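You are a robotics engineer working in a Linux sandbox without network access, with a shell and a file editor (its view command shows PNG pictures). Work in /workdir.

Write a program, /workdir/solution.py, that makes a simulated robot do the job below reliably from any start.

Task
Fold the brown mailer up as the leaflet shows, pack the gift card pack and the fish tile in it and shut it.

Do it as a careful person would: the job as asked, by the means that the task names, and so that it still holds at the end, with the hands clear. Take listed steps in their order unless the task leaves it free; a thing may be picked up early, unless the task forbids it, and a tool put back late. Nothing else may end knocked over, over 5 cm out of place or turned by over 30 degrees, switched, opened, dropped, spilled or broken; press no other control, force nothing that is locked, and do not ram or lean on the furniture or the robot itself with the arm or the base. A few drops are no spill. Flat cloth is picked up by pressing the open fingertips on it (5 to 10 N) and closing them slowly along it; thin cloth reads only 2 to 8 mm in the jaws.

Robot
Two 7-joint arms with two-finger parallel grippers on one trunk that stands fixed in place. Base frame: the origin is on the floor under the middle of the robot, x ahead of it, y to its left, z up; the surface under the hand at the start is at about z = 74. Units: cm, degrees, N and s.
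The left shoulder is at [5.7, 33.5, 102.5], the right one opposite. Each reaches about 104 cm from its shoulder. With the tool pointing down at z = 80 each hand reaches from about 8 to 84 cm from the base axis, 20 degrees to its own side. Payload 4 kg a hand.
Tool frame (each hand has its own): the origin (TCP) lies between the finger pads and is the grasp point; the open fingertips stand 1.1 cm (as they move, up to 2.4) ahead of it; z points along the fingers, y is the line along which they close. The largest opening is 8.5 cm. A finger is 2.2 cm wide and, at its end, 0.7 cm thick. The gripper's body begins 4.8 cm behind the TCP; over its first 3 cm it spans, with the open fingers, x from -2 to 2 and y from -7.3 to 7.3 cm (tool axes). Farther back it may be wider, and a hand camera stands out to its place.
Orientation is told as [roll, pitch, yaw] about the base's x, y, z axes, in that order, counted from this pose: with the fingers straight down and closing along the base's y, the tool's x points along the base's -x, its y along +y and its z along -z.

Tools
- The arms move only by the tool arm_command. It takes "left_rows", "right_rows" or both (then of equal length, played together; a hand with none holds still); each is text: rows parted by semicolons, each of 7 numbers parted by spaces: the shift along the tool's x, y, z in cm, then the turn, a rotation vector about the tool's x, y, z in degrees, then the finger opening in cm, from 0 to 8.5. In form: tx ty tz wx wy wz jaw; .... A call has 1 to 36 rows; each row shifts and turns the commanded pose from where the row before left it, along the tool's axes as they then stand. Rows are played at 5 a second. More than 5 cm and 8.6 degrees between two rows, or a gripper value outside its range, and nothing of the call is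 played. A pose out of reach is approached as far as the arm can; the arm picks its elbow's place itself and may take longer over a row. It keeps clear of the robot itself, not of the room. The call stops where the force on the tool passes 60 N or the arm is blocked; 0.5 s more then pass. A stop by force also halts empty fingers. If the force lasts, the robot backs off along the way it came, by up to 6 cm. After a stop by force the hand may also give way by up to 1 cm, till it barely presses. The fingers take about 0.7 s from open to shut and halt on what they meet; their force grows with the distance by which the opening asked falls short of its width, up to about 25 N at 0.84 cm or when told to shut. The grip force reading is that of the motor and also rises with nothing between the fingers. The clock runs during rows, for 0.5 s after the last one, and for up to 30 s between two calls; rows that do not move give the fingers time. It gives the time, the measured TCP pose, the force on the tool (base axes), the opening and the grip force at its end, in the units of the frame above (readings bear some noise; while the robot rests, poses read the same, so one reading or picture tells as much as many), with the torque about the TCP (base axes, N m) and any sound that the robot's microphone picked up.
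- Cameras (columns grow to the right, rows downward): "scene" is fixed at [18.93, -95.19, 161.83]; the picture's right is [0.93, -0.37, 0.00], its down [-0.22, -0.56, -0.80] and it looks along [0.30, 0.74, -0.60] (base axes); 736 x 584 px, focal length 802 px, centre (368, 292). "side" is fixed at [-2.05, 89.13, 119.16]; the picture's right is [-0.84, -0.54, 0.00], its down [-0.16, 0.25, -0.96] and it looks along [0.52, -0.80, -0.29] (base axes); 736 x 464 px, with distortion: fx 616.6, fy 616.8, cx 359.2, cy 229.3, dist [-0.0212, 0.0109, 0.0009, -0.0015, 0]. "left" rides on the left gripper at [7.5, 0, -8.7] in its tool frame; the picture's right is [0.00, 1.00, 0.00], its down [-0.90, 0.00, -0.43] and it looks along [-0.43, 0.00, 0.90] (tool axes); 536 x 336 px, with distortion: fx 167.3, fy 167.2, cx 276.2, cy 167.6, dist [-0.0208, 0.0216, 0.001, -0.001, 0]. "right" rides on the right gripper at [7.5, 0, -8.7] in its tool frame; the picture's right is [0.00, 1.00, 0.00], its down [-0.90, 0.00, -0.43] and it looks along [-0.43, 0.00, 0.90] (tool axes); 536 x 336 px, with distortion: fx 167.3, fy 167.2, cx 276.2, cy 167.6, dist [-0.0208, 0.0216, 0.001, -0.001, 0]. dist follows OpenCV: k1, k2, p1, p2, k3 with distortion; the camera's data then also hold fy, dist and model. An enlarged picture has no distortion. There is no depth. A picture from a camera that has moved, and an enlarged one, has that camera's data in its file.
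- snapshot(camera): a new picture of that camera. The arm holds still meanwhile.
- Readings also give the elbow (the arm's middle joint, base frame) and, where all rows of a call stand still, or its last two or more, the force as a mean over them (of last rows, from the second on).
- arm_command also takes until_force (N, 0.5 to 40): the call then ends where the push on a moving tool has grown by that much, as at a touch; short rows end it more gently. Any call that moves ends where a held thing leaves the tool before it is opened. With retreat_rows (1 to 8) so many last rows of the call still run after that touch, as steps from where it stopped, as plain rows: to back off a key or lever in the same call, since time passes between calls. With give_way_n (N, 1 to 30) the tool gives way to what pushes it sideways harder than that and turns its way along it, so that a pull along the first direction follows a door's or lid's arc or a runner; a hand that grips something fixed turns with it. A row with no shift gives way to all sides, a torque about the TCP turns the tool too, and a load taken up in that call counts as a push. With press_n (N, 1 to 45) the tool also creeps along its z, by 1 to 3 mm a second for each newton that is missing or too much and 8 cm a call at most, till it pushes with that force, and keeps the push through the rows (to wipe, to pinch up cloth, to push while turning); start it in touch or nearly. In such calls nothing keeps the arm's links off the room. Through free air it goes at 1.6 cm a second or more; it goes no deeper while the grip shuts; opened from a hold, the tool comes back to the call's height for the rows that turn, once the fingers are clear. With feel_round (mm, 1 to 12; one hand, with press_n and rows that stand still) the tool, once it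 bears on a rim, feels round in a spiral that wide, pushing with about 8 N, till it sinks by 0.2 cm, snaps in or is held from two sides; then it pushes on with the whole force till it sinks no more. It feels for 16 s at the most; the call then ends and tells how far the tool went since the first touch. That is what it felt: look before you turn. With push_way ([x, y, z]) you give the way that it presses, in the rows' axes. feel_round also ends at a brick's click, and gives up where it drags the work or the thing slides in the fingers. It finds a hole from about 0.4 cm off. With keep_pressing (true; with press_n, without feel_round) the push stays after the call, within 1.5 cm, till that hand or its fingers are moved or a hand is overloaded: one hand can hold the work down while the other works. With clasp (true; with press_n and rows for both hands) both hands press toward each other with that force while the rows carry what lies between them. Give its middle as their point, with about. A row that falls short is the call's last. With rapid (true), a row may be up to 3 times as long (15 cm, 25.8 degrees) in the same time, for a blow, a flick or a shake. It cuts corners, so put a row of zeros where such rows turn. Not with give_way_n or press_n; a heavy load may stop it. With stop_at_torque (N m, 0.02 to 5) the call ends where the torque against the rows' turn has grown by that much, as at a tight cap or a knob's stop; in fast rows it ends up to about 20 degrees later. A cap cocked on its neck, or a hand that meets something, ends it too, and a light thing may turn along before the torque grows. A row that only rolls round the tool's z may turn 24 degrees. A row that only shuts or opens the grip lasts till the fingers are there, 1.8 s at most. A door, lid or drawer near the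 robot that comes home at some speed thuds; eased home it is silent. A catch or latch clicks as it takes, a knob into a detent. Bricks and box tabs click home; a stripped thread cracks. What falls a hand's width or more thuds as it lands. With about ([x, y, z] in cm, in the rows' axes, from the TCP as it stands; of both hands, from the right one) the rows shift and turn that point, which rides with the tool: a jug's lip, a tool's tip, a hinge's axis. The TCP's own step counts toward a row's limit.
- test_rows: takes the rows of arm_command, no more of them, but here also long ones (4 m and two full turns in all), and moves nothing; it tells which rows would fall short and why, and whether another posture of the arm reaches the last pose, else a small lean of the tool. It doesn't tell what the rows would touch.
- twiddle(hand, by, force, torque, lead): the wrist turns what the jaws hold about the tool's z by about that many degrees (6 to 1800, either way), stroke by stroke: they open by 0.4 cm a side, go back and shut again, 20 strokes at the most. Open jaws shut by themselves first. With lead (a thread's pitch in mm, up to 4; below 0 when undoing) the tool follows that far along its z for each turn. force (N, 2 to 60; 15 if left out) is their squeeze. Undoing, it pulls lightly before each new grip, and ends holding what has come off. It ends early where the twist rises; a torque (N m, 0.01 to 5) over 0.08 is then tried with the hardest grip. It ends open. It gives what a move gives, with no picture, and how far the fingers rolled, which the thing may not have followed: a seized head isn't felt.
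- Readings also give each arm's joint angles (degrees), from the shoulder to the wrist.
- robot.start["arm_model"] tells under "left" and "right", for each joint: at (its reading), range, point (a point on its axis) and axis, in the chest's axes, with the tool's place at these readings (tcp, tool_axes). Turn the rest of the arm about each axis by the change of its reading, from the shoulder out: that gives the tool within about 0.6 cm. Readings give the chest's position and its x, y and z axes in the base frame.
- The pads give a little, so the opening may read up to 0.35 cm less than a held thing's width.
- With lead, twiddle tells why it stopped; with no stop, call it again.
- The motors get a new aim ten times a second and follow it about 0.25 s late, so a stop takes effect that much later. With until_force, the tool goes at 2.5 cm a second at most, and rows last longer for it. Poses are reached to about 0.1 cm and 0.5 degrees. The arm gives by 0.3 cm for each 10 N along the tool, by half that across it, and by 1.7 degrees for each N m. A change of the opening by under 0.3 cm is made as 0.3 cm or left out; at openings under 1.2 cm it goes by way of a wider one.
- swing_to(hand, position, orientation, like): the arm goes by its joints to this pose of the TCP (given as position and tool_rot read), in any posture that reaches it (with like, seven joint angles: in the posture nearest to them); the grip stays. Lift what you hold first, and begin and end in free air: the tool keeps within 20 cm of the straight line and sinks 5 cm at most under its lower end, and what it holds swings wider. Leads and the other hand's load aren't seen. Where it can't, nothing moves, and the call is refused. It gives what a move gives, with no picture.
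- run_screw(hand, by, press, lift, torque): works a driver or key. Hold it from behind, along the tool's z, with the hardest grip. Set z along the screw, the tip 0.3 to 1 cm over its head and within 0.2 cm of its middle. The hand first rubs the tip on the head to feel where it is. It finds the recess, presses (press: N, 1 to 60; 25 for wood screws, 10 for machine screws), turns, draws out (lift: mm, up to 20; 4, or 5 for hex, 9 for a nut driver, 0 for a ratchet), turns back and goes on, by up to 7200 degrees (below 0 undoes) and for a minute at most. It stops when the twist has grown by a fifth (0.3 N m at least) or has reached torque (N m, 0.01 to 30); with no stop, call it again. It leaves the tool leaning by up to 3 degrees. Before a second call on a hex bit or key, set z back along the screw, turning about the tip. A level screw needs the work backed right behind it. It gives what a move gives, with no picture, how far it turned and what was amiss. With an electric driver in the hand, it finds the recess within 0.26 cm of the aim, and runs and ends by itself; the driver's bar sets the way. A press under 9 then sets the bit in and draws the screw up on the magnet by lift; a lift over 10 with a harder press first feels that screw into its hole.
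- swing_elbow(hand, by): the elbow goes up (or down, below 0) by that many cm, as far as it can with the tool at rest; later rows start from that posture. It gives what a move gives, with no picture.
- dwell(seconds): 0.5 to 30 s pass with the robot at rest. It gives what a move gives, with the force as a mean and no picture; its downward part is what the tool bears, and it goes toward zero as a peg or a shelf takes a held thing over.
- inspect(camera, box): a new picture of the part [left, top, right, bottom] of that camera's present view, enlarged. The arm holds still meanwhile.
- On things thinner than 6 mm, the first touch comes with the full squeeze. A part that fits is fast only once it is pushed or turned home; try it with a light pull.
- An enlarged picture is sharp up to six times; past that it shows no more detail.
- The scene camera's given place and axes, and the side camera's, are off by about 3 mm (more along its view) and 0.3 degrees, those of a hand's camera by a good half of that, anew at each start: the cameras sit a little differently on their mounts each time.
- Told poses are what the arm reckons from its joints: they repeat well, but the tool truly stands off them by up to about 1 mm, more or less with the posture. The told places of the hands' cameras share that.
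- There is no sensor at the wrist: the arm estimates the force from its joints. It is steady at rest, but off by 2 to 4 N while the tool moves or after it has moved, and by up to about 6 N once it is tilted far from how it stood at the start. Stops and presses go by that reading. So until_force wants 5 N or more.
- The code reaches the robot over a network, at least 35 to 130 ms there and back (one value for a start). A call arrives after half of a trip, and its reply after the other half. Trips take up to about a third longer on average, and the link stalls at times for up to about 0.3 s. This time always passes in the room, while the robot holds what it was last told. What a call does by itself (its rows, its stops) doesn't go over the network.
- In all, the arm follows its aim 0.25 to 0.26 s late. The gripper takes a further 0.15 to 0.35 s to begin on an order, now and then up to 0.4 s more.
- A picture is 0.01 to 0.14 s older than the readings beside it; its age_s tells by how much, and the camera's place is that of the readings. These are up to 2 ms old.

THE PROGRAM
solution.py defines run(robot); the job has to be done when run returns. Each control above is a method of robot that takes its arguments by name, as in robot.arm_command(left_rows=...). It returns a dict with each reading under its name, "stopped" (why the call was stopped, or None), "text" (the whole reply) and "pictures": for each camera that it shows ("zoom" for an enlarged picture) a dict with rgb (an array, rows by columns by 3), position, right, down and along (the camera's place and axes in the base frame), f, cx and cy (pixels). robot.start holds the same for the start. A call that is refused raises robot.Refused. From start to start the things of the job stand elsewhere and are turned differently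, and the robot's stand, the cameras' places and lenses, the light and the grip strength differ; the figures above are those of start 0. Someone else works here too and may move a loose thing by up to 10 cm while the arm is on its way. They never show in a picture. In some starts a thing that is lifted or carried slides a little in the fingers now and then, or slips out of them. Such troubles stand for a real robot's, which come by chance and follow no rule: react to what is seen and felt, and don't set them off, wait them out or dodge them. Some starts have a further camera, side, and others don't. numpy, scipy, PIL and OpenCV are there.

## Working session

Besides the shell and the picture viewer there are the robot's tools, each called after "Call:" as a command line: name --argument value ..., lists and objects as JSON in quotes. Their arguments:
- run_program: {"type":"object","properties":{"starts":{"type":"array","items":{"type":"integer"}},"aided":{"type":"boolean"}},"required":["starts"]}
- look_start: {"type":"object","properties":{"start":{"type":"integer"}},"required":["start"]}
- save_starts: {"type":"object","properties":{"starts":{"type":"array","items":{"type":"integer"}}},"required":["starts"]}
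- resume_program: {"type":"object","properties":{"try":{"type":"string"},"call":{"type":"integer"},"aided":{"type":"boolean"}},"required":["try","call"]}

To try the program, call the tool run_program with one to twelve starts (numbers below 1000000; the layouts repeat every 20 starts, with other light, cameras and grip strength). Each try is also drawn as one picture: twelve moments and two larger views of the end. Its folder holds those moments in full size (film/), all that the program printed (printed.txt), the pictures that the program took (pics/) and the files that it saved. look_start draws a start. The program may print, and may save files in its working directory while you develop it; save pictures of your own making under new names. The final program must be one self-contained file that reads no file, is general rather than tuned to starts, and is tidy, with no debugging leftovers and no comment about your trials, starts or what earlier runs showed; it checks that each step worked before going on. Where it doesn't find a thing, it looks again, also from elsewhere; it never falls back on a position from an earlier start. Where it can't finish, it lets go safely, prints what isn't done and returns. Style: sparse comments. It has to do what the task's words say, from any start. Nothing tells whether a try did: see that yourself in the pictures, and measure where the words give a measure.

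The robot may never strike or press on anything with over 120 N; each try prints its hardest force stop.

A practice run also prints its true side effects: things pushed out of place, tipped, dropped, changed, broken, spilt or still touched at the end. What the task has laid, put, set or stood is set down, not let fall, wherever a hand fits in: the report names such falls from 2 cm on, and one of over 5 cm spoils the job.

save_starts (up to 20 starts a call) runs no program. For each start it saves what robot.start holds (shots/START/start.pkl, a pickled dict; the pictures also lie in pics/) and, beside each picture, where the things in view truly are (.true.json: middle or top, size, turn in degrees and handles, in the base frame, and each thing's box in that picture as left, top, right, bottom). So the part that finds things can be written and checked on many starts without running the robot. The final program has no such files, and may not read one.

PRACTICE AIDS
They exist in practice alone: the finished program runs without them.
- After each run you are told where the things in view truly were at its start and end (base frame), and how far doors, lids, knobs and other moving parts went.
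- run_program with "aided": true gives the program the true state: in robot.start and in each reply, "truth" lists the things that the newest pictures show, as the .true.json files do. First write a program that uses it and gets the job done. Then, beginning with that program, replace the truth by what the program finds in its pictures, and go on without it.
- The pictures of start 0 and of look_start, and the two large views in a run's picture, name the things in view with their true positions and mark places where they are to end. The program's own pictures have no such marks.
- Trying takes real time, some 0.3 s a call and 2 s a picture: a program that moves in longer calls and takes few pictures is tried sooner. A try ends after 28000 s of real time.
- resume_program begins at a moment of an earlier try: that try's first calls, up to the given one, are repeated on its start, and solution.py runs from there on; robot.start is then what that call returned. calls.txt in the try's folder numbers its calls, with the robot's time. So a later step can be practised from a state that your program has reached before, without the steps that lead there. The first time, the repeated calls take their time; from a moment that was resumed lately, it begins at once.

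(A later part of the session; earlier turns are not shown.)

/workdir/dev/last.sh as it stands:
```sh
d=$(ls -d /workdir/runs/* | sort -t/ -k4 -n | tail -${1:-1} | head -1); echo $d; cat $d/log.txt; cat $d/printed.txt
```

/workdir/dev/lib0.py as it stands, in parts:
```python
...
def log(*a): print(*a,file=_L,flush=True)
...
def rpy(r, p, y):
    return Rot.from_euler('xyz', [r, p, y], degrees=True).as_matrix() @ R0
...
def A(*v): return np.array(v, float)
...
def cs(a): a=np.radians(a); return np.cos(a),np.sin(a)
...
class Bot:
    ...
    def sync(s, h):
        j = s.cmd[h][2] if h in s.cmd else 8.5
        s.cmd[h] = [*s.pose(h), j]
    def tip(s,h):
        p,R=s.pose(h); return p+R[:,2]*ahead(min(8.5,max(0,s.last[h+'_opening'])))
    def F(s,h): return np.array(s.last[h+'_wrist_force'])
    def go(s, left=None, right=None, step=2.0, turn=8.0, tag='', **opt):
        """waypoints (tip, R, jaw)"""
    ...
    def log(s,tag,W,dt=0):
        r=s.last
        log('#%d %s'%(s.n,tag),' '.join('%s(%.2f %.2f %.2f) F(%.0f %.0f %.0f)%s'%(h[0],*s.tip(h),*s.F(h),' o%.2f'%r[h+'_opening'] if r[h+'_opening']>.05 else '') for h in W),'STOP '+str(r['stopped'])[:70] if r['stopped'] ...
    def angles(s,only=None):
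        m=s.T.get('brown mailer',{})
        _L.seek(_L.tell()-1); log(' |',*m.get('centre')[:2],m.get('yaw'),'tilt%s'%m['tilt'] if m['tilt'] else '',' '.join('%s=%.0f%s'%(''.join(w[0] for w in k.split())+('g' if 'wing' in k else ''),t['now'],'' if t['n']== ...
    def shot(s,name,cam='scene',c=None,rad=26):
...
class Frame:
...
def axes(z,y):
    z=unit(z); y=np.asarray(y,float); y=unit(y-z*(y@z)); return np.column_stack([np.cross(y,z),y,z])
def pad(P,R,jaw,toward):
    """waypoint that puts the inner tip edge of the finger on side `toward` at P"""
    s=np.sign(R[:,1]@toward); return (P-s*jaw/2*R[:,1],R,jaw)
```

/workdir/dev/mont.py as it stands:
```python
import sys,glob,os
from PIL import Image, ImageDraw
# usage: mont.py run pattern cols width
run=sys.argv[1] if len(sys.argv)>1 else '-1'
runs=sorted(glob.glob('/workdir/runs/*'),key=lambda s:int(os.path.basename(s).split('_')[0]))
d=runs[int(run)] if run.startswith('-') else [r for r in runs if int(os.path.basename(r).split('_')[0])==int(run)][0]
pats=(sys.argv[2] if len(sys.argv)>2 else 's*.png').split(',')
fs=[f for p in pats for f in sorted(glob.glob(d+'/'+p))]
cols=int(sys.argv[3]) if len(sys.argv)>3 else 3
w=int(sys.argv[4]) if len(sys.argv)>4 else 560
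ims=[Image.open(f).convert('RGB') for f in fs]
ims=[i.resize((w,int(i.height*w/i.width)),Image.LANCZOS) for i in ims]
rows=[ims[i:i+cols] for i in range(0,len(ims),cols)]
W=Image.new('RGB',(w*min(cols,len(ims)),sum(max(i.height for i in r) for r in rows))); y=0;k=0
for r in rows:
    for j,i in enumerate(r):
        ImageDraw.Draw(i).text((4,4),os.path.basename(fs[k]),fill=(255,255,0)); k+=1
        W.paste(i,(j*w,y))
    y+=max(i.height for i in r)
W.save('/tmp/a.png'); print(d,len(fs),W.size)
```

Call:
resume_program --try "017_start19" --call 6 --aided true

```text
start 19: the program ran to its end; ended at 70 s after 24 calls; force stops 0; side effects: mailer is still touched; picture: runs/018_start19/film.png
truly, at the start (base frame, cm): brown mailer middle [42.6, 3.7, 74.1], turned -90.0 degrees; gift card pack middle [72.9, -19.5, 74.8], turned 13.0 degrees; brown mailer inside top [43.0, 3.7, 74.3], turned -90.0 degrees; fish tile middle [68.4, 24.0, 74.8], turned 93.0 degrees; brown mailer right back ear middle [51.7, -8.6, 74.1], turned to 0.0 degrees (shut 90.0, open 0.0); brown mailer right inner wall middle [42.5, -16.0, 74.1], turned to 0.0 degrees (shut 90.0, open 0.0); brown mailer right wall top middle [42.6, -12.6, 74.1], turned to 0.0 degrees (shut 90.0, open 0.0); brown mailer left inner wall middle [42.7, 23.3, 74.1], turned to 0.0 degrees (shut 90.0, open 0.0); brown mailer left back ear middle [51.8, 15.8, 74.1], turned to 0.0 degrees (shut 90.0, open 0.0); brown mailer left wall top middle [42.7, 19.9, 74.1], turned to 0.0 degrees (shut 90.0, open 0.0); brown mailer right outer wall middle [42.6, -9.2, 74.1], turned to 0.0 degrees (shut 90.0, open 0.0); brown mailer left outer wall middle [42.7, 16.6, 74.1], turned to 0.0 degrees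 (shut 90.0, open 0.0); brown mailer right lid wing middle [61.0, -7.4, 74.1], turned to 0.0 degrees (shut 90.0, open 0.0); brown mailer left lid wing middle [61.1, 14.5, 74.1], turned to 0.0 degrees (shut 90.0, open 0.0); brown mailer left front ear middle [33.6, 15.9, 74.1], turned to -0.0 degrees (shut 90.0, open 0.0); brown mailer back wall middle [51.9, 3.6, 74.1], turned to -0.0 degrees (shut 90.0, open 0.0)
truly, at the end (base frame, cm): brown mailer middle [43.2, 6.4, 74.1], turned -91.0 degrees; gift card pack middle [72.9, -19.5, 74.8], turned 13.0 degrees; brown mailer inside top [43.6, 6.4, 74.3], turned -91.0 degrees; fish tile middle [68.4, 24.0, 74.8], turned 93.0 degrees; brown mailer front wall middle [36.6, 6.5, 77.1], turned to 81.2 degrees (shut 90.0, open 0.0); brown mailer back wall middle [52.4, 6.3, 74.2], turned to 0.0 degrees (shut 90.0, open 0.0); brown mailer right front ear middle [34.9, -5.3, 76.8], turned to -33.8 degrees (shut 90.0, open 0.0); brown mailer left outer wall middle [43.4, 19.3, 74.2], turned to 0.2 degrees (shut 90.0, open 0.0); brown mailer left back ear middle [52.4, 18.5, 74.2], turned to 0.1 degrees (shut 90.0, open 0.0); brown mailer right outer wall middle [43.0, -6.5, 74.2], turned to 0.2 degrees (shut 90.0, open 0.0); brown mailer left wall top middle [43.4, 22.7, 74.2], turned to -0.1 degrees (shut 90.0, open 0.0); brown mailer left front ear middle [35.2, 18.3, 76.8], turned to -33.7 degrees (shut 90.0, open 0.0); brown mailer right wall top middle [43.0, -9.9, 74.2], turned to -0.0 degrees (shut 90.0, open 0.0); brown mailer lid middle [61.4, 6.1, 74.2], turned to -0.0 degrees (shut 90.0, open 0.0); brown mailer left inner wall middle [43.5, 26.0, 74.2], turned to -0.0 degrees (shut 90.0, open 0.0); brown mailer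 right back ear middle [52.1, -6.0, 74.2], turned to 0.3 degrees (shut 90.0, open 0.0)
truly, parts that move: brown mailer right back ear turns from 90 (shut) to 0 (open) degrees: 0 at the start, 0 to 0.3 on the way, 0.3 at the end; brown mailer right inner wall turns from 90 (shut) to 0 (open) degrees: 0 at the start, 0 to 0 on the way, 0 at the end; brown mailer right wall top turns from 90 (shut) to 0 (open) degrees: 0 at the start, 0 to 0 on the way, -0 at the end; brown mailer left inner wall turns from 90 (shut) to 0 (open) degrees: 0 at the start, 0 to 0 on the way, -0 at the end; brown mailer left back ear turns from 90 (shut) to 0 (open) degrees: 0 at the start, 0 to 0.1 on the way, 0.1 at the end; brown mailer left wall top turns from 90 (shut) to 0 (open) degrees: 0 at the start, -0.1 to 0 on the way, -0.1 at the end; brown mailer right outer wall turns from 90 (shut) to 0 (open) degrees: 0 at the start, 0 to 0.4 on the way, 0.2 at the end; brown mailer left outer wall turns from 90 (shut) to 0 (open) degrees: 0 at the start, 0 to 0.7 on the way, 0.2 at the end
```

```bash
cd /workdir; sh dev/last.sh | sed 's/ERRl [0-9.]*//'
```

```text
/workdir/runs/018_start19
#1  r(33.61 1.17 81.57) F(1 1 0) o5.28   | 43.2 3.6 -90.0  fw=23 low=1
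#2  l(45.69 8.24 74.71) F(-6 1 54)    | 43.6 6.6 -90.0  fw=23
#3  r(30.51 4.01 75.52) F(-0 2 2)    ERRr 1.03
#4  r(39.47 3.87 78.09) F(-6 1 2)    | 43.6 6.5 -90.0  fw=126
#5 to150 r(40.58 3.82 77.26) F(-17 -3 14)    | 43.6 6.5 -90.0  fw=145 lfe=-19 rfe=-19
#6  r(35.42 3.93 78.61) F(1 -1 2)    | 43.7 6.5 -90.0  fw=83 lfe=-10 rfe=-10
#7 to165 r(41.27 3.84 75.97) F(-18 -4 16)    | 43.7 6.5 -90.0  fw=161 lfe=-75 rfe=-75
#8  r(35.44 3.89 78.58) F(1 1 2)    | 43.7 6.5 -90.0  fw=84 lfe=-36 rfe=-36
#9 to175 r(41.69 3.82 75.92) F(-20 -8 31)    ERRr 1.02 | 43.7 6.5 -90.0  fw=162 lfe=-79 rfe=-79
#10  r(35.43 3.87 78.47) F(1 1 1)    | 43.7 6.5 -90.0  fw=90 lfe=-40 rfe=-40
#11 to182 r(41.68 3.81 75.85) F(-24 -10 43)    ERRr 1.52 | 43.7 6.5 -90.0  fw=162 lfe=-79 rfe=-79
#12  r(35.34 3.86 78.44) F(1 0 2)    | 43.7 6.5 -90.0  fw=93 lfe=-42 rfe=-42
#15  r(41.39 3.79 77.87) F(-1 1 3)   
#16 rev70 r(38.14 3.79 78.46) F(5 -0 2)    ERRr 1.09 | 43.7 6.5 -90.0  fw=82 lfe=-42 rfe=-42
#17  r(40.26 3.77 77.94) F(-1 0 3)    | 43.7 6.5 -90.0  fw=82 lfe=-42 rfe=-42
#18 rev55 r(38.01 3.74 78.55) F(16 0 5)    ERRr 2.04 | 43.7 6.5 -90.0  fw=80 lfe=-42 rfe=-42
#19  r(40.38 3.79 77.98) F(-2 -1 2)    | 43.7 6.6 -90.0  fw=82 lfe=-42 rfe=-41
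#20 rev40 r(37.84 3.75 78.66) F(23 -1 14)    ERRr 2.99 | 43.7 6.6 -90.0 tilt1 bw=1 fw=78 lfe=-42 rfe=-41
#21  r(40.32 3.80 78.02) F(-0 1 2)    | 43.7 6.6 -91.0  fw=82 lfe=-42 rfe=-40
#22 rev20 r(38.10 3.79 78.13) F(-1 1 2) STOP stopped in row 17 (right hand): the arm was blocked; the commanded pos ['stops so far: 1'] 
ABORT stopped [-32.9, 75.5, -59.7, 101.5, 20.2, 35.7, 155.9] [39.7, 34.4, -1.9, 119.1, 125.9, -12.8, 9.2]
```

```bash
cd /workdir; cat >> dev/lib0.py <<'EOF'
def resync(b,dl,dr):
    b.go(left=(b.tip('left')+dl,None,None),right=(b.tip('right')+dr,None,None)); b.sync('left'); b.sync('right')
EOF
cat > dev/e6.py <<'EOF'
def main(b):
    f=Frame(b); U,V,Z=f.R.T
    def lean(du,dv,y): return axes(-(Z+U*np.tan(np.radians(du))+V*np.tan(np.radians(dv))),y)
    def at(th,r,off=.15):
        c,s=cs(th); return f(u,-6.15-r*c-off*s,.15+r*s-off*c)
    u=2.5; L=lean(-45,15,-U)
    resync(b,A(0,0,0),A(-4,0,3)); resync(b,A(0,0,4),A(0,0,0)); b.angles()
    b.go(left=[(f(0,2,2),L,0),(f(-5,3,2),L,0),(f(-5,3,-.3),L,0)],step=1); b.angles()
    f=Frame(b); R=lean(20,-25,-U); u=3
    b.go(right=[(f(u,-15,9),R,0),(f(u,-14,2),R,0)],step=2)
    def ride(th,R): 
        c,s=cs(th); n=-V*s-Z*c   # outward normal of the wall
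        return at(th,4.3,.15+1.1*abs(n@R[:,0])+.5*abs(n@R[:,1]))
    def push(a0,a1,R,d=10): return [(ride(a,R),R,0) for a in np.linspace(a0,a1,int(abs(a1-a0)/d)+1)]
    b.go(right=push(30,60,R),step=1); b.angles()
    for top,dw in ((90,0),(90,0),(90,15),(120,0),(120,0),(120,0),(120,15),(128,0),(135,0),(140,0)):
        b.go(right=push(60,top,R),step=1,tag='to%d'%top); b.angles()
        if dw: b.last=b.r.dwell(seconds=dw); b.n+=1; log(b.F('right'))
        b.go(right=push(top,35,R),step=1.5); b.angles()
    R=lean(20,0,-U)
    b.go(right=[(f(u,-14,9),R,0),(f(u,-3,9),R,0),(f(u,-3,4.3),R,0)],step=2)
    for low in (55,40,20,0):
        W=[(at(t,4.6,-1.3),R,0) for t in range(100,low-1,-5)]
        b.go(right=W,step=1,tag='rev%d'%low); b.angles()
        b.go(right=W[::-1],step=1.5); b.angles()
EOF
cat dev/lib0.py dev/e6.py > solution.py
```

```text
(no output)
```

Call:
resume_program --try "017_start19" --call 6 --aided true

```text
start 19: the program ran to its end; ended at 133 s after 36 calls; force stops 0; side effects: mailer is still touched; picture: runs/019_start19/film.png
truly, at the start (base frame, cm): brown mailer middle [42.6, 3.7, 74.1], turned -90.0 degrees; gift card pack middle [72.9, -19.5, 74.8], turned 13.0 degrees; brown mailer inside top [43.0, 3.7, 74.3], turned -90.0 degrees; fish tile middle [68.4, 24.0, 74.8], turned 93.0 degrees; brown mailer right back ear middle [51.7, -8.6, 74.1], turned to 0.0 degrees (shut 90.0, open 0.0); brown mailer right inner wall middle [42.5, -16.0, 74.1], turned to 0.0 degrees (shut 90.0, open 0.0); brown mailer right wall top middle [42.6, -12.6, 74.1], turned to 0.0 degrees (shut 90.0, open 0.0); brown mailer left inner wall middle [42.7, 23.3, 74.1], turned to 0.0 degrees (shut 90.0, open 0.0); brown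 mailer left back ear middle [51.8, 15.8, 74.1], turned to 0.0 degrees (shut 90.0, open 0.0); brown mailer left wall top middle [42.7, 19.9, 74.1], turned to 0.0 degrees (shut 90.0, open 0.0); brown mailer right outer wall middle [42.6, -9.2, 74.1], turned to 0.0 degrees (shut 90.0, open 0.0); brown mailer left outer wall middle [42.7, 16.6, 74.1], turned to 0.0 degrees (shut 90.0, open 0.0); brown mailer right lid wing middle [61.0, -7.4, 74.1], turned to 0.0 degrees (shut 90.0, open 0.0); brown mailer left lid wing middle [61.1, 14.5, 74.1], turned to 0.0 degrees (shut 90.0, open 0.0); brown mailer left front ear middle [33.6, 15.9, 74.1], turned to -0.0 degrees (shut 90.0, open 0.0); brown mailer back wall middle [51.9, 3.6, 74.1], turned to -0.0 degrees (shut 90.0, open 0.0)
truly, at the end (base frame, cm): brown mailer middle [44.0, 3.1, 74.1], turned -84.0 degrees; gift card pack middle [72.9, -19.5, 74.8], turned 13.0 degrees; brown mailer inside top [44.4, 3.1, 74.3], turned -84.0 degrees; fish tile middle [68.4, 24.0, 74.8], turned 93.0 degrees; brown mailer front wall middle [35.4, 2.2, 75.8], turned to 32.3 degrees (shut 90.0, open 0.0); brown mailer left outer wall middle [42.7, 15.9, 74.2], turned to 0.2 degrees (shut 90.0, open 0.0); brown mailer left back ear middle [51.8, 16.1, 74.2], turned to 0.1 degrees (shut 90.0, open 0.0); brown mailer back wall middle [53.2, 4.0, 74.2], turned to 0.1 degrees (shut 90.0, open 0.0); brown mailer left wall top middle [42.4, 19.3, 74.2], turned to -0.1 degrees (shut 90.0, open 0.0); brown mailer right front ear middle [36.7, -10.0, 75.7], turned to 0.1 degrees (shut 90.0, open 0.0); brown mailer right outer wall middle [45.3, -9.8, 74.2], turned to 0.1 degrees (shut 90.0, open 0.0); brown mailer left front ear middle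 [34.2, 14.4, 75.7], turned to -0.0 degrees (shut 90.0, open 0.0); brown mailer left inner wall middle [42.1, 22.6, 74.2], turned to -0.1 degrees (shut 90.0, open 0.0); brown mailer left lid wing middle [61.2, 15.8, 74.2], turned to 0.0 degrees (shut 90.0, open 0.0); brown mailer right wall top middle [45.6, -13.1, 74.2], turned to -0.1 degrees (shut 90.0, open 0.0); brown mailer lid middle [62.2, 4.9, 74.2], turned to -0.1 degrees (shut 90.0, open 0.0)
truly, parts that move: brown mailer right back ear turns from 90 (shut) to 0 (open) degrees: 0 at the start, 0 to 0.3 on the way, 0.3 at the end; brown mailer right inner wall turns from 90 (shut) to 0 (open) degrees: 0 at the start, 0 to 0 on the way, 0 at the end; brown mailer right wall top turns from 90 (shut) to 0 (open) degrees: 0 at the start, -0.1 to 0 on the way, -0.1 at the end; brown mailer left inner wall turns from 90 (shut) to 0 (open) degrees: 0 at the start, -0.1 to 0 on the way, -0.1 at the end; brown mailer left back ear turns from 90 (shut) to 0 (open) degrees: 0 at the start, 0 to 0.1 on the way, 0.1 at the end; brown mailer left wall top turns from 90 (shut) to 0 (open) degrees: 0 at the start, -0.1 to 0 on the way, -0.1 at the end; brown mailer right outer wall turns from 90 (shut) to 0 (open) degrees: 0 at the start, 0 to 0.4 on the way, 0.1 at the end; brown mailer left outer wall turns from 90 (shut) to 0 (open) degrees: 0 at the start, 0 to 0.7 on the way, 0.2 at the end
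```

```bash
cd /workdir; sh dev/last.sh | sed 's/ERRl [0-9.]*//'
```

```text
/workdir/runs/019_start19
#1  l(45.02 3.66 74.70) F(1 5 31) r(32.64 1.16 81.57) F(1 1 0) o5.28  
#2  l(44.63 3.59 77.13) F(0 -0 -0) r(32.68 1.16 81.53) F(1 1 0) o5.28    | 43.1 3.6 -90.0  fw=23 low=0
#3  l(46.25 8.73 74.72) F(-2 3 22)    | 43.1 3.6 -90.0  fw=23 low=0
#4  r(29.07 0.59 75.92) F(-1 2 2)   
#5  r(33.51 0.55 77.15) F(-4 -0 -1)    | 43.4 3.4 -88.0 tilt1 bw=1 fw=55
#6 to90 r(35.45 0.47 78.34) F(-6 -1 -1)    | 43.6 3.3 -87.0 tilt2 bw=2 fw=75 low=1
#7  r(32.69 0.58 75.66) F(-1 1 4)    | 43.6 3.3 -87.0  fw=41 low=1
#8 to90 r(35.54 0.48 78.35) F(-4 0 -0)    | 43.8 3.2 -86.0  bw=0 fw=76
#9  r(32.66 0.60 75.65) F(-0 1 3)    | 43.8 3.2 -86.0  fw=38
#10 to90 r(35.54 0.55 78.41) F(-4 2 2)    | 43.8 3.2 -85.0  fw=75
[-3.6  0.9  2. ]
#12  r(32.66 0.59 75.70) F(0 2 2)    | 43.9 3.1 -85.0  fw=42
#13 to120 r(38.08 0.70 78.46) F(-5 4 4)    | 44.0 3.1 -85.0  fw=104
#14  r(32.64 0.58 75.67) F(-1 -0 2)    | 44.0 3.1 -85.0  fw=51
#15 to120 r(38.16 0.68 78.43) F(-5 3 2)    | 44.0 3.1 -85.0  fw=105
#16  r(32.60 0.59 75.62) F(0 1 3)    | 44.0 3.1 -85.0  fw=54
#17 to120 r(38.12 0.68 78.40) F(-4 2 4)    | 44.0 3.1 -85.0  fw=105
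#18  r(32.63 0.60 75.63) F(0 0 3)    | 44.0 3.1 -85.0  fw=56
#19 to120 r(38.06 0.67 78.36) F(-4 2 3)    | 44.0 3.1 -85.0  fw=104
[-3.3  1.2  3.1]
#21  r(32.59 0.53 75.59) F(-0 2 3)    | 44.0 3.1 -84.0  fw=61
#22 to128 r(38.80 0.66 78.11) F(-4 2 4)    | 44.0 3.1 -84.0  fw=113
#23  r(32.62 0.61 75.51) F(0 0 3)    | 44.0 3.1 -84.0  fw=62
#24 to135 r(39.37 0.66 77.74) F(-4 2 6)    | 44.0 3.1 -84.0  fw=121
#25  r(32.56 0.59 75.54) F(-0 2 3)    | 44.0 3.1 -84.0  fw=65
#26 to140 r(39.67 0.65 77.45) F(-4 2 6)    | 44.0 3.1 -84.0  fw=127
#27  r(32.57 0.56 75.51) F(0 0 3)    | 44.0 3.1 -84.0  fw=68
#28  r(39.98 0.59 78.19) F(0 1 3)   
#29 rev55 r(35.22 0.54 78.56) F(1 1 2)    | 44.0 3.1 -84.0  fw=46
#30  r(38.89 0.53 78.35) F(-1 1 1)    | 44.0 3.1 -84.0  fw=53
#31 rev40 r(34.15 0.58 78.01) F(3 0 3)    | 44.0 3.1 -84.0  fw=37
#32  r(38.81 0.60 78.33) F(-1 0 2)    | 44.0 3.1 -84.0  fw=53
#33 rev20 r(32.96 0.53 76.87) F(1 1 2)    | 44.0 3.1 -84.0  fw=24
#34  r(38.86 0.60 78.36) F(-1 0 2)    | 44.0 3.1 -84.0  fw=47
#35 rev0 r(32.19 0.51 75.35) F(0 0 4)    | 44.0 3.1 -84.0  fw=9
#36  r(38.93 0.59 78.41) F(-2 -0 2)    | 44.0 3.1 -84.0  fw=32
```

```bash
cd /workdir; python3 - <<'EOF'
s=open('dev/e6.py').read()
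a=s.index("    for top,dw in"); 
s=s[:a]+'''    b.go(right=push(60,110,R),step=1); f=Frame(b); U,V,Z=f.R.T; R=lean(20,-10,-U)
    for top,dw in ((135,0),(135,0),(135,5),(135,10),(135,30),(135,60),(135,120),(135,240)):
        b.go(right=push(110,top,R),step=1,tag='to%d'%top); b.angles()
        while dw>0: b.last=b.r.dwell(seconds=min(dw,30)); b.n+=1; dw-=30; log(b.F('right'))
        b.go(right=push(top,45,R),step=1.5); b.angles()
        b.go(right=[(None,None,None)]*15); b.angles()
        b.go(right=push(45,110,R),step=1.5)
'''
s=s.replace("f(-5,3,2)","f(-2,2.5,2)").replace("f(-5,3,-.3)","f(-2,2.5,-.3)")
open('dev/e6.py','w').write(s)
EOF
cat dev/lib0.py dev/e6.py > solution.py
```

```text
(no output)
```

Call:
resume_program --try "017_start19" --call 6 --aided true

```text
start 19: the program ran to its end; ended at 579 s after 55 calls; force stops 0; side effects: mailer is still touched; mailer front is still touched; picture: runs/020_start19/film.png
truly, at the start (base frame, cm): brown mailer middle [42.6, 3.7, 74.1], turned -90.0 degrees; gift card pack middle [72.9, -19.5, 74.8], turned 13.0 degrees; brown mailer inside top [43.0, 3.7, 74.3], turned -90.0 degrees; fish tile middle [68.4, 24.0, 74.8], turned 93.0 degrees; brown mailer right back ear middle [51.7, -8.6, 74.1], turned to 0.0 degrees (shut 90.0, open 0.0); brown mailer right inner wall middle [42.5, -16.0, 74.1], turned to 0.0 degrees (shut 90.0, open 0.0); brown mailer right wall top middle [42.6, -12.6, 74.1], turned to 0.0 degrees (shut 90.0, open 0.0); brown mailer left inner wall middle [42.7, 23.3, 74.1], turned to 0.0 degrees (shut 90.0, open 0.0); brown mailer left back ear middle [51.8, 15.8, 74.1], turned to 0.0 degrees (shut 90.0, open 0.0); brown mailer left wall top middle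 [42.7, 19.9, 74.1], turned to 0.0 degrees (shut 90.0, open 0.0); brown mailer right outer wall middle [42.6, -9.2, 74.1], turned to 0.0 degrees (shut 90.0, open 0.0); brown mailer left outer wall middle [42.7, 16.6, 74.1], turned to 0.0 degrees (shut 90.0, open 0.0); brown mailer right lid wing middle [61.0, -7.4, 74.1], turned to 0.0 degrees (shut 90.0, open 0.0); brown mailer left lid wing middle [61.1, 14.5, 74.1], turned to 0.0 degrees (shut 90.0, open 0.0); brown mailer left front ear middle [33.6, 15.9, 74.1], turned to -0.0 degrees (shut 90.0, open 0.0); brown mailer back wall middle [51.9, 3.6, 74.1], turned to -0.0 degrees (shut 90.0, open 0.0)
truly, at the end (base frame, cm): brown mailer middle [43.4, 3.4, 74.1], turned -88.0 degrees; gift card pack middle [72.9, -19.5, 74.8], turned 13.0 degrees; brown mailer inside top [43.8, 3.4, 74.3], turned -88.0 degrees; fish tile middle [68.4, 24.0, 74.8], turned 93.0 degrees; brown mailer front wall middle [38.2, 3.2, 77.0], turned to 107.4 degrees (shut 90.0, open 0.0); brown mailer back wall middle [52.7, 3.7, 74.1], turned to 0.0 degrees (shut 90.0, open 0.0); brown mailer right front ear middle [38.6, -9.0, 76.9], turned to -0.0 degrees (shut 90.0, open 0.0); brown mailer left outer wall middle [43.0, 16.3, 74.2], turned to 0.1 degrees (shut 90.0, open 0.0); brown mailer left back ear middle [52.1, 16.0, 74.2], turned to 0.1 degrees (shut 90.0, open 0.0); brown mailer left front ear middle [37.7, 15.4, 76.9], turned to -0.0 degrees (shut 90.0, open 0.0); brown mailer right outer wall middle [43.9, -9.5, 74.2], turned to 0.0 degrees (shut 90.0, open 0.0); brown mailer left wall top middle [42.8, 19.7, 74.2], turned to -0.1 degrees (shut 90.0, open 0.0); brown mailer lid middle [61.7, 4.1, 74.2], turned to -0.0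 degrees (shut 90.0, open 0.0); brown mailer right wall top middle [44.0, -12.9, 74.2], turned to -0.1 degrees (shut 90.0, open 0.0); brown mailer left inner wall middle [42.7, 23.0, 74.2], turned to -0.1 degrees (shut 90.0, open 0.0); brown mailer left lid wing middle [61.4, 15.0, 74.1], turned to 0.0 degrees (shut 90.0, open 0.0)
truly, parts that move: brown mailer right back ear turns from 90 (shut) to 0 (open) degrees: 0 at the start, 0 to 0.3 on the way, 0.2 at the end; brown mailer right inner wall turns from 90 (shut) to 0 (open) degrees: 0 at the start, 0 to 0 on the way, 0 at the end; brown mailer right wall top turns from 90 (shut) to 0 (open) degrees: 0 at the start, -0.1 to 0 on the way, -0.1 at the end; brown mailer left inner wall turns from 90 (shut) to 0 (open) degrees: 0 at the start, -0.1 to 0 on the way, -0.1 at the end; brown mailer left back ear turns from 90 (shut) to 0 (open) degrees: 0 at the start, 0 to 0.1 on the way, 0.1 at the end; brown mailer left wall top turns from 90 (shut) to 0 (open) degrees: 0 at the start, -0.1 to 0 on the way, -0.1 at the end; brown mailer right outer wall turns from 90 (shut) to 0 (open) degrees: 0 at the start, 0 to 0.4 on the way, 0 at the end; brown mailer left outer wall turns from 90 (shut) to 0 (open) degrees: 0 at the start, 0 to 0.7 on the way, 0.1 at the end
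```

```bash
cd /workdir; sh dev/last.sh | sed 's/ERRl [0-9.]*//' | grep -v 'F([-0-9 ]*) *$' | sed 's/r([-0-9. ]*)//'
```

```text
/workdir/runs/020_start19
#1  l(45.02 3.66 74.70) F(1 5 31)  F(1 1 0) o5.28  
#2  l(44.63 3.59 77.13) F(0 -0 -0)  F(1 1 0) o5.28    | 43.1 3.6 -90.0  fw=23 low=0
#3  l(45.71 5.59 74.73) F(-2 3 22)    | 43.1 3.6 -90.0  fw=23 low=0
#5   F(-4 1 -2)    | 43.1 3.6 -89.0  fw=60 low=0
#7 to135  F(-6 -0 2)    | 43.3 3.5 -88.0  fw=131
#8   F(1 -0 2)    | 43.3 3.5 -88.0  fw=66
#9   F(1 -0 2)    | 43.3 3.5 -88.0  fw=66
#11 to135  F(-5 1 4)    | 43.3 3.5 -88.0  fw=132
#12   F(-0 1 3)    | 43.3 3.5 -88.0  fw=70
#13   F(0 1 3)    | 43.3 3.5 -88.0  fw=70
#15 to135  F(-6 0 2)    | 43.3 3.5 -88.0  fw=132
[-5.1  0.3  2.2]
#17   F(-1 1 3)    | 43.3 3.5 -88.0  fw=78
#18   F(-1 1 2)    | 43.3 3.5 -88.0  fw=78
#20 to135  F(-4 -0 3)    | 43.3 3.5 -88.0  fw=132
[-2.9 -0.5  2.6]
#22   F(-0 0 3)    | 43.3 3.4 -88.0  fw=78
#23   F(0 0 3)    | 43.3 3.4 -88.0  fw=78
#25 to135  F(-4 1 3)    | 43.3 3.4 -88.0  fw=132
[-3.8  0.8  3. ]
#27   F(1 0 2)    | 43.4 3.4 -88.0  fw=78
#28   F(1 0 2)    | 43.4 3.4 -88.0  fw=78
#30 to135  F(-4 2 3)    | 43.4 3.4 -88.0  fw=132
[-2.8  1.7  3.8]
[-2.4  1.4  3.6]
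#33   F(1 2 2)    | 43.4 3.4 -88.0  fw=79
#34   F(1 1 2)    | 43.4 3.4 -88.0  fw=79
#36 to135  F(-5 1 3)    | 43.4 3.4 -88.0  fw=132
[-3.5  0.7  3.9]
[-3.3  0.2  4.1]
[-3.3  0.1  4.2]
[-3.3  0.2  4. ]
#41   F(1 1 3)    | 43.4 3.4 -88.0  fw=79
#42   F(1 1 3)    | 43.4 3.4 -88.0  fw=79
#44 to135  F(-4 -0 2)    | 43.4 3.4 -88.0  fw=132
[-3.   0.3  1.6]
[-2.1  0.3  2.6]
[-2.4  0.3  2.9]
[-2.1  0.3  2.7]
[-2.3  0.5  2.7]
[-2.4  0.8  2.8]
[-2.2  0.8  2.7]
[-2.3  0.8  2.9]
#53   F(1 1 2)    | 43.4 3.4 -88.0  fw=79
#54   F(0 1 2)    | 43.4 3.4 -88.0  fw=79
```

```bash
cd /workdir; cat > dev/s1.py <<'EOF'
def lean(f,du,dv,y):
    U,V,Z=f.R.T
    return axes(-(Z+U*np.tan(np.radians(du))+V*np.tan(np.radians(dv))),y)
def wait(b,s): b.last=b.r.dwell(seconds=s); b.n+=1
def front(b):
    f=Frame(b); U,V,Z=f.R.T
    L=lean(f,-45,15,-U); u=2.5; J=5
    def D(a): return lean(f,0,-a,f.R[:,1])
    def at(th,r,off=.15):
        c,s=cs(th); return f(u,-6.15-r*c-off*s,.15+r*s-off*c)
    b.go(left=[(f(0,2,8),L,0),(f(0,2,1.5),L,0)],right=[(f(18,-13,14),D(7),J),pad(f(u,-13,3),D(7),J,-V)],step=3)
    b.go(left=(f(0,2,-.8),L,0),right=pad(f(u,-13,-.15),D(7),J,-V),step=.5)
    b.go(right=pad(f(u,-12.2+1.1,-.1),D(7),J,-V),step=.25)
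    b.go(right=[pad(at(a,4.9-.003*a),D(7),J,-V) for a in np.arange(3,55,3)]+[pad(at(a,r),D(d),J,-V) for a,r,d in ((62,4.6,12),(70,4.6,14),(80,4.4,12))]); b.angles()
    f=Frame(b)
    b.go(right=[pad(at(80,4,.15),D(10),2,-V),(at(80,2,0),D(10),.7)],step=1); b.angles()
    b.go(right=[(None,None,0)]); b.angles()
    b.go(left=(f(-8,2,10),L,0),step=2); b.angles()
    f0=f; W=[]
    for t in np.linspace(0,1,6)[1:]:
        f=Frame(c=f0.c*(1-t)+t*A(38,0,0),yaw=f0.yaw*(1-t)+t*-90); W.append((at(80,2,0),D(10),0))
    b.go(right=W,left=(A(35,35,95),rpy(0,0,0),0),step=2); b.angles()
    for a0,a1 in ((80,120),(120,143),(143,150)):
        b.go(right=[(at(a,2,0),D(90-a) if a<170 else None,0) for a in np.linspace(a0,a1,6)],tag='ob%d'%a1); b.angles()
    b.shot('ob',cam='side',c=f(0,-3,5),rad=18)
    wait(b,5)
    b.go(right=[(at(a,2,0),D(90-a),0) for a in np.linspace(150,90,8)]); b.angles()
    b.go(right=[(None,None,3),(at(90,12,0),None,3)]); b.angles()
def main(b):
    front(b)
EOF
cat dev/lib0.py dev/s1.py > solution.py
```

```text
(no output)
```

Call:
run_program --starts '[19]' --aided true

```text
start 19: the program ran to its end; ended at 39 s after 15 calls; force stops 0; side effects: none; picture: runs/021_start19/film.png
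truly, at the start (base frame, cm): brown mailer middle [42.6, 3.7, 74.1], turned -90.0 degrees; gift card pack middle [72.9, -19.5, 74.8], turned 13.0 degrees; brown mailer inside top [43.0, 3.7, 74.3], turned -90.0 degrees; fish tile middle [68.4, 24.0, 74.8], turned 93.0 degrees; brown mailer right back ear middle [51.7, -8.6, 74.1], turned to 0.0 degrees (shut 90.0, open 0.0); brown mailer right inner wall middle [42.5, -16.0, 74.1], turned to 0.0 degrees (shut 90.0, open 0.0); brown mailer right wall top middle [42.6, -12.6, 74.1], turned to 0.0 degrees (shut 90.0, open 0.0); brown mailer left inner wall middle [42.7, 23.3, 74.1], turned to 0.0 degrees (shut 90.0, open 0.0); brown mailer left back ear middle [51.8, 15.8, 74.1], turned to 0.0 degrees (shut 90.0, open 0.0); brown mailer left wall top middle [42.7, 19.9, 74.1], turned to 0.0 degrees (shut 90.0, open 0.0); brown mailer right outer wall middle [42.6, -9.2, 74.1], turned to 0.0 degrees (shut 90.0, open 0.0); brown mailer left outer wall middle [42.7, 16.6, 74.1], turned to 0.0 degrees (shut 90.0, open 0.0); brown mailer right lid wing middle [61.0, -7.4, 74.1], turned to 0.0 degrees (shut 90.0, open 0.0); brown mailer left lid wing middle [61.1, 14.5, 74.1], turned to 0.0 degrees (shut 90.0, open 0.0); brown mailer left front ear middle [33.6, 15.9, 74.1], turned to -0.0 degrees (shut 90.0, open 0.0); brown mailer back wall middle [51.9, 3.6, 74.1], turned to -0.0 degrees (shut 90.0, open 0.0)
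truly, at the end (base frame, cm): brown mailer middle [38.3, 0.0, 74.2], turned -90.0 degrees; gift card pack middle [72.9, -19.5, 74.8], turned 13.0 degrees; brown mailer inside top [38.7, 0.0, 74.3], turned -90.0 degrees; fish tile middle [68.4, 24.0, 74.8], turned 93.0 degrees; brown mailer front wall middle [32.0, 0.0, 77.2], turned to 87.4 degrees (shut 90.0, open 0.0); brown mailer right front ear middle [31.4, -12.2, 77.0], turned to -13.3 degrees (shut 90.0, open 0.0); brown mailer left front ear middle [31.4, 12.1, 77.0], turned to -13.3 degrees (shut 90.0, open 0.0); brown mailer right outer wall middle [38.3, -12.9, 74.2], turned to 0.1 degrees (shut 90.0, open 0.0); brown mailer right wall top middle [38.3, -16.3, 74.2], turned to -0.0 degrees (shut 90.0, open 0.0); brown mailer back wall middle [47.5, -0.1, 74.2], turned to -0.0 degrees (shut 90.0, open 0.0); brown mailer left outer wall middle [38.3, 12.9, 74.2], turned to 0.0 degrees (shut 90.0, open 0.0); brown mailer right back ear middle [47.4, -12.3, 74.2], turned to 0.4 degrees (shut 90.0, open 0.0); brown mailer right inner wall middle [38.3, -19.7, 74.2], turned to 0.0 degrees (shut 90.0, open 0.0); brown mailer left wall top middle [38.3, 16.2, 74.2], turned to -0.0 degrees (shut 90.0, open 0.0); brown mailer left back ear middle [47.4, 12.2, 74.2], turned to 0.1 degrees (shut 90.0, open 0.0); brown mailer left inner wall middle [38.4, 19.6, 74.2], turned to -0.0 degrees (shut 90.0, open 0.0)
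truly, parts that move: brown mailer right back ear turns from 90 (shut) to 0 (open) degrees: 0 at the start, 0 to 0.4 on the way, 0.4 at the end; brown mailer right inner wall turns from 90 (shut) to 0 (open) degrees: 0 at the start, 0 to 0 on the way, 0 at the end; brown mailer right wall top turns from 90 (shut) to 0 (open) degrees: 0 at the start, 0 to 0 on the way, -0 at the end; brown mailer left inner wall turns from 90 (shut) to 0 (open) degrees: 0 at the start, 0 to 0 on the way, -0 at the end; brown mailer left back ear turns from 90 (shut) to 0 (open) degrees: 0 at the start, 0 to 0.1 on the way, 0.1 at the end; brown mailer left wall top turns from 90 (shut) to 0 (open) degrees: 0 at the start, -0.1 to 0 on the way, -0 at the end; brown mailer right outer wall turns from 90 (shut) to 0 (open) degrees: 0 at the start, 0 to 0.4 on the way, 0.1 at the end; brown mailer left outer wall turns from 90 (shut) to 0 (open) degrees: 0 at the start, 0 to 0.6 on the way, 0 at the end
```

```bash
cd /workdir; sh dev/last.sh | sed 's/ERRl [0-9.]*//'
```

```text
/workdir/runs/021_start19
#1  l(44.52 3.64 75.46) F(2 -1 0) r(32.04 1.21 77.22) F(0 -1 2) o4.97  
#2  l(44.56 3.66 74.72) F(-2 4 34) r(32.05 1.20 74.20) F(-1 0 3) o4.97   
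#3  r(33.10 1.18 74.19) F(-14 1 5) o5.14   
#4  r(37.75 1.22 79.04) F(-5 1 4) o5.04    | 43.2 3.6 -90.0  fw=72 low=1
#5  r(36.67 1.02 76.19) F(-3 2 4) o0.63    | 43.2 3.6 -90.0  fw=78 low=1
#6  r(36.62 1.02 76.19) F(-3 1 3) o0.28    | 43.2 3.6 -90.0  fw=80 low=1
#7  l(45.11 11.59 83.98) F(1 0 -1)   | 43.4 3.5 -89.0  fw=80 low=0
#8  l(35.00 34.91 95.00) F(0 1 -1) r(31.68 -2.56 76.20) F(1 1 7) o0.28   | 38.3 0.0 -90.0  fw=80
#9 ob120 r(33.06 -2.60 75.99) F(0 -1 4) o0.28   | 38.2 -0.1 -90.0  fw=120
#10 ob143 r(33.70 -2.53 75.62) F(-2 -2 10) o0.28   | 38.3 -0.1 -90.0 tilt1 bw=1 fw=141 lfe=-6 rfe=-6
#11 ob150 r(33.86 -2.51 75.49) F(-2 -3 12) o0.32   | 38.3 -0.1 -90.0 tilt1 bw=1 fw=147 lfe=-20 rfe=-20
#14  r(32.14 -2.55 76.29) F(-0 -1 5) o0.28   | 38.4 -0.1 -90.0  fw=90 lfe=-13 rfe=-13
#15  r(32.04 -2.52 86.22) F(0 0 0) o3.01   | 38.3 0.0 -90.0  fw=87 lfe=-13 rfe=-13
```

```bash
cd /workdir; sed -i 's/(143,150)/(143,146)/; s/np.linspace(150,90,8)/np.linspace(146,90,8)/; /^def main/,$d' dev/s1.py; cat > dev/s2.py <<'EOF'
def back(b):
    f=Frame(b); U,V,Z=f.R.T
    L=lean(f,-12,0,-V); u=3; uh=-1.5
    def D(l,yaw,side=25): return lean(f,side,l,-U*cs(yaw)[0]+V*cs(yaw)[1])
    R=D(0,0,20)
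    b.go(right=[(f(u+8,10,16),R,0),(f(u,31.5,8),R,0),(f(u,31.5,1),R,0)],left=[(f(uh,-6.15,14),L,5.6),(f(uh,-6.15,8),L,5.6),(f(uh,-6.15,1.2),L,5.6)],step=3)
    b.go(left=(f(uh,-6.15,-.6),L,5.6),right=(f(u,31.5,0),R,0),step=.5)
    b.go(right=(f(u,30.7-.7,0),R,0),step=.25); b.angles()
    def arc(a,r,e=1.1): c,s=cs(a); return f(u,6.15+r*c+e,r*s+.1)
    b.go(right=[(arc(a,22.75-.012*a),R,0) for a in np.arange(1.5,31,1.5)],tag='30'); b.angles()
    b.go(right=[(arc(a,22.75-.012*a),R,0) for a in np.arange(33,55,3)],tag='54'); b.angles()
    b.go(right=[(arc(62,21.3),D(10,0),0),(arc(72,19.5),D(20,45),0)],tag='72'); b.angles()
    b.shot('lid',cam='side',c=f(0,8,10),rad=24)
    b.go(right=[(f(u,11.5,12),D(35,90),0)],tag='dn'); b.angles()
    b.go(right=[(f(u,11.3,5),D(40,90),0),(f(u,9.7,3),D(42,90),0)],tag='dn'); b.angles()
    b.shot('lid',cam='side',c=f(0,8,10),rad=24)
    def at(th,r=4.5,off=.75): c,s=cs(th); return f(u,6.15+r*c+off*s,.15+r*s-off*c)
    for a0,a1 in ((60,100),(100,125),(125,140),(140,147)):
        b.go(right=[(at(a),D(42,90),0) for a in np.linspace(a0,a1,5)],tag='w%d'%a1); b.angles()
    b.shot('lid',cam='side',c=f(0,2,10),rad=24); b.shot('lid',c=f(0,2,10),rad=24)
    wait(b,5)
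    b.go(right=[(at(a),D(42,90),0) for a in np.linspace(147,80,7)]+[(f(u,20,4),D(42,90),0),(f(22,20,8),D(30,90),0)]); b.angles()
    b.go(left=[(f(uh,-6.15,14),L,5.6),(f(-25,-5,20),L,0)],right=[(f(22,20,8),D(30,90),0),(f(28,5,20),D(0,0),0)],step=3); b.angles()
    b.shot('lid',cam='side',c=f(0,2,10),rad=24); b.angles()
EOF
cat dev/lib0.py dev/s1.py dev/s2.py > solution.py; echo 'def main(b): back(b)' >> solution.py
```

```text
(no output)
```

Call:
resume_program --try "021_start19" --call 15 --aided true

```text
start 19: the program ran to its end; ended at 77 s after 22 calls; force stops 0; side effects: mailer is still touched; mailer front is still touched; picture: runs/022_start19/film.png
truly, at the start (base frame, cm): brown mailer middle [42.6, 3.7, 74.1], turned -90.0 degrees; gift card pack middle [72.9, -19.5, 74.8], turned 13.0 degrees; brown mailer inside top [43.0, 3.7, 74.3], turned -90.0 degrees; fish tile middle [68.4, 24.0, 74.8], turned 93.0 degrees; brown mailer right back ear middle [51.7, -8.6, 74.1], turned to 0.0 degrees (shut 90.0, open 0.0); brown mailer right inner wall middle [42.5, -16.0, 74.1], turned to 0.0 degrees (shut 90.0, open 0.0); brown mailer right wall top middle [42.6, -12.6, 74.1], turned to 0.0 degrees (shut 90.0, open 0.0); brown mailer left inner wall middle [42.7, 23.3, 74.1], turned to 0.0 degrees (shut 90.0, open 0.0); brown mailer left back ear middle [51.8, 15.8, 74.1], turned to 0.0 degrees (shut 90.0, open 0.0); brown mailer left wall top middle [42.7, 19.9, 74.1], turned to 0.0 degrees (shut 90.0, open 0.0); brown mailer right outer wall middle [42.6, -9.2, 74.1], turned to 0.0 degrees (shut 90.0, open 0.0); brown mailer left outer wall middle [42.7, 16.6, 74.1], turned to 0.0 degrees (shut 90.0, open 0.0);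 brown mailer right lid wing middle [61.0, -7.4, 74.1], turned to 0.0 degrees (shut 90.0, open 0.0); brown mailer left lid wing middle [61.1, 14.5, 74.1], turned to 0.0 degrees (shut 90.0, open 0.0); brown mailer left front ear middle [33.6, 15.9, 74.1], turned to -0.0 degrees (shut 90.0, open 0.0); brown mailer back wall middle [51.9, 3.6, 74.1], turned to -0.0 degrees (shut 90.0, open 0.0)
truly, at the end (base frame, cm): brown mailer middle [37.5, -0.1, 74.1], turned -90.0 degrees; gift card pack middle [72.9, -19.5, 74.8], turned 13.0 degrees; brown mailer inside top [37.9, -0.1, 74.3], turned -90.0 degrees; fish tile middle [68.4, 24.0, 74.8], turned 93.0 degrees; brown mailer front wall middle [31.2, 0.0, 77.2], turned to 87.0 degrees (shut 90.0, open 0.0); brown mailer lid middle [55.8, -0.1, 74.1], turned to -0.0 degrees (shut 90.0, open 0.0); brown mailer right lid wing middle [55.8, -11.1, 74.2], turned to 0.2 degrees (shut 90.0, open 0.0); brown mailer tuck flap middle [64.4, -0.2, 74.2], turned to 0.2 degrees (shut 90.0, open 0.0); brown mailer left front ear middle [30.6, 12.1, 77.0], turned to -13.2 degrees (shut 90.0, open 0.0); brown mailer left outer wall middle [37.6, 12.8, 74.2], turned to 0.0 degrees (shut 90.0, open 0.0); brown mailer back wall middle [46.7, -0.1, 74.1], turned to -0.0 degrees (shut 90.0, open 0.0); brown mailer right front ear middle [30.5, -12.2, 77.0], turned to -13.2 degrees (shut 90.0, open 0.0); brown mailer right back ear middle [46.5, -12.3, 74.2], turned to 0.4 degrees (shut 90.0, open 0.0); brown mailer left wall top middle [37.6, 16.2, 74.2], turned to -0.0 degrees (shut 90.0, open 0.0); brown mailer right outer wall middle [37.4, -13.0, 74.2], turned to 0.0 degrees (shut 90.0, open 0.0); brown mailer left lid wing middle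 [55.9, 10.8, 74.2], turned to 0.2 degrees (shut 90.0, open 0.0)
truly, parts that move: brown mailer right back ear turns from 90 (shut) to 0 (open) degrees: 0 at the start, 0 to 0.4 on the way, 0.4 at the end; brown mailer right inner wall turns from 90 (shut) to 0 (open) degrees: 0 at the start, 0 to 0 on the way, 0 at the end; brown mailer right wall top turns from 90 (shut) to 0 (open) degrees: 0 at the start, 0 to 0 on the way, -0 at the end; brown mailer left inner wall turns from 90 (shut) to 0 (open) degrees: 0 at the start, 0 to 0 on the way, -0 at the end; brown mailer left back ear turns from 90 (shut) to 0 (open) degrees: 0 at the start, 0 to 0.1 on the way, 0.1 at the end; brown mailer left wall top turns from 90 (shut) to 0 (open) degrees: 0 at the start, -0.1 to 0 on the way, -0 at the end; brown mailer right outer wall turns from 90 (shut) to 0 (open) degrees: 0 at the start, 0 to 0.4 on the way, 0 at the end; brown mailer left outer wall turns from 90 (shut) to 0 (open) degrees: 0 at the start, 0 to 0.6 on the way, 0 at the end
```

```bash
cd /workdir; sh dev/last.sh | sed 's/ERRl [0-9.]*//'; python3 dev/mont.py -1 's*.png' 3 480
```

```text
/workdir/runs/022_start19
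#1  l(32.38 1.52 75.23) F(1 0 0) o5.67 r(69.79 -3.06 74.83) F(-0 1 0)  
#2  l(32.98 1.43 74.20) F(6 2 13) o5.84 r(69.79 -3.05 74.10) F(-2 -1 8)   
#3  r(68.53 -3.10 74.10) F(2 0 6)   | 37.8 -0.1 -90.0  fw=87 lfe=-13 rfe=-13
#4 30 r(64.93 -3.03 85.07) F(1 0 1)   | 37.5 -0.1 -90.0  fw=87 lfe=-13 rfe=-13
#5 54 r(58.56 -3.04 91.84) F(1 -0 0)   | 37.5 -0.1 -90.0  fw=87 lfe=-13 rfe=-13
#6 72 r(51.56 -3.01 92.56) F(0 0 2)   | 37.5 -0.1 -90.0  fw=87 lfe=-13 rfe=-13
#9 dn r(49.83 -2.99 85.90) F(-1 -2 2)   | 37.5 -0.1 -90.0  fw=87 lfe=-13 rfe=-13
#10 dn r(47.96 -3.10 76.87) F(1 -0 2)   | 37.5 -0.1 -90.0  fw=87 lfe=-13 rfe=-13
#12 w100 r(44.42 -3.07 78.67) F(1 -1 1)   | 37.5 -0.1 -90.0  fw=87 lfe=-13 rfe=-13
#13 w125 r(42.44 -3.06 78.19) F(0 -1 2)   | 37.5 -0.1 -90.0  fw=87 lfe=-13 rfe=-13
#14 w140 r(41.48 -3.08 77.51) F(0 -1 2)   | 37.5 -0.1 -90.0  fw=87 lfe=-13 rfe=-13
#15 w147 r(41.09 -3.06 77.10) F(1 -2 2)   | 37.5 -0.1 -90.0  fw=87 lfe=-13 rfe=-13
#20  r(55.75 -3.05 77.96) F(-0 -1 2)  ['right hand out of reach, approached as far as the arm can: row 13 (row 13: joint 6 at its end (1 is at the shoulder); short by 0.8 cm and 0.0 degrees)']
ABORT short [28.5, 40.0, -20.2, 122.7, 24.7, 10.9, 22.6] [14.2, 90.1, -35.0, 4.0, 1.1, 118.3, 74.7]
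/workdir/runs/022_start19 6 (1440, 680)
```

View /tmp/a.png

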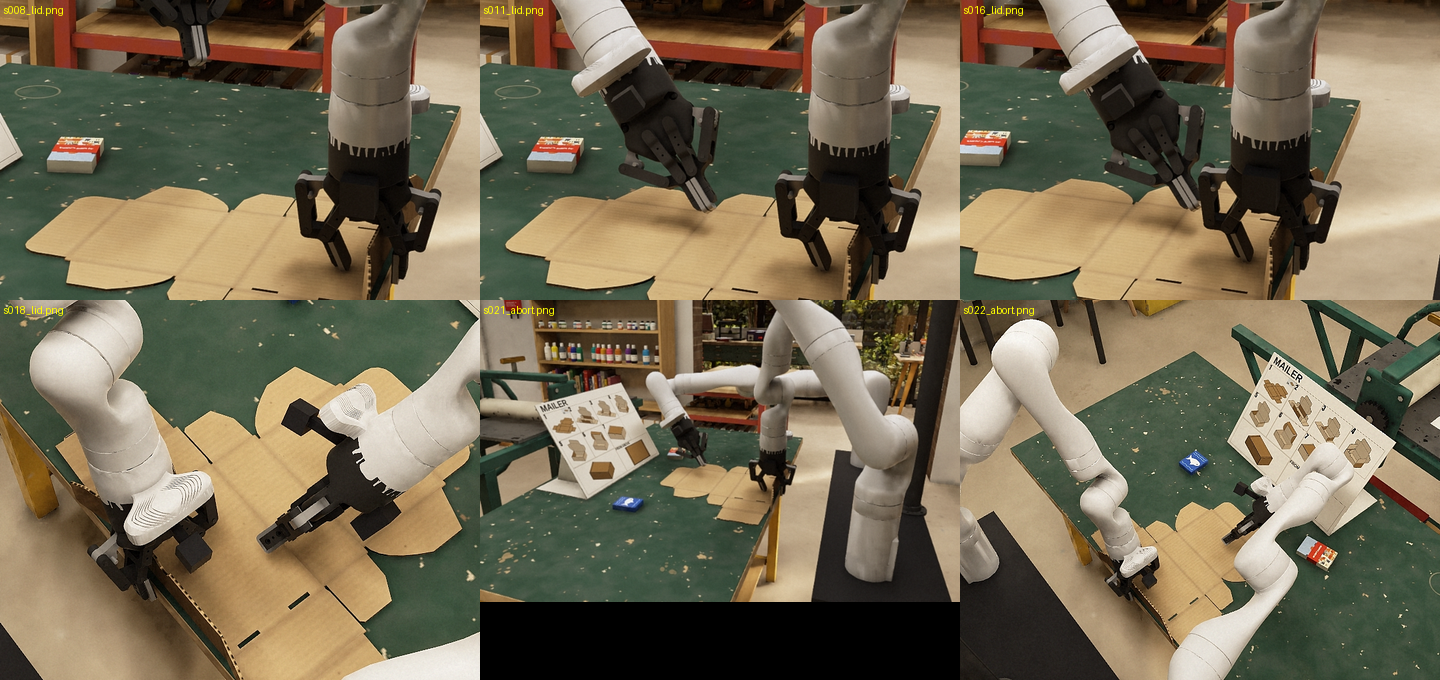

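```bash
cd /workdir; python3 - <<'EOF'
s=open('dev/s2.py').read()
s=s.replace("L=lean(f,-12,0,-V); u=3; uh=-1.5","L=lean(f,-12,-6,-U); u=2.5; uh=-1").replace("f(uh,-6.15,14),L,5.6","f(uh,-2.9,14),L,0").replace("f(uh,-6.15,8),L,5.6","f(uh,-2.9,8),L,0").replace("f(uh,-6.15,1.2),L,5.6","f(uh,-2.9,1.2),L,0").replace("f(uh,-6.15,-.6),L,5.6","f(uh,-2.9,-.6),L,0")
s=s.replace("[(f(u,20,4),D(42,90),0),(f(22,20,8),D(30,90),0)]","[(f(u,13,4),D(42,90),0),(f(22,15,4),D(25,90),0)]").replace("right=[(f(22,20,8),D(30,90),0),","right=[(f(22,15,4),D(25,90),0),")
open('dev/s2.py','w').write(s)
EOF
cat dev/lib0.py dev/s1.py dev/s2.py > solution.py; echo 'def main(b): back(b)' >> solution.py
```

```text
(no output)
```

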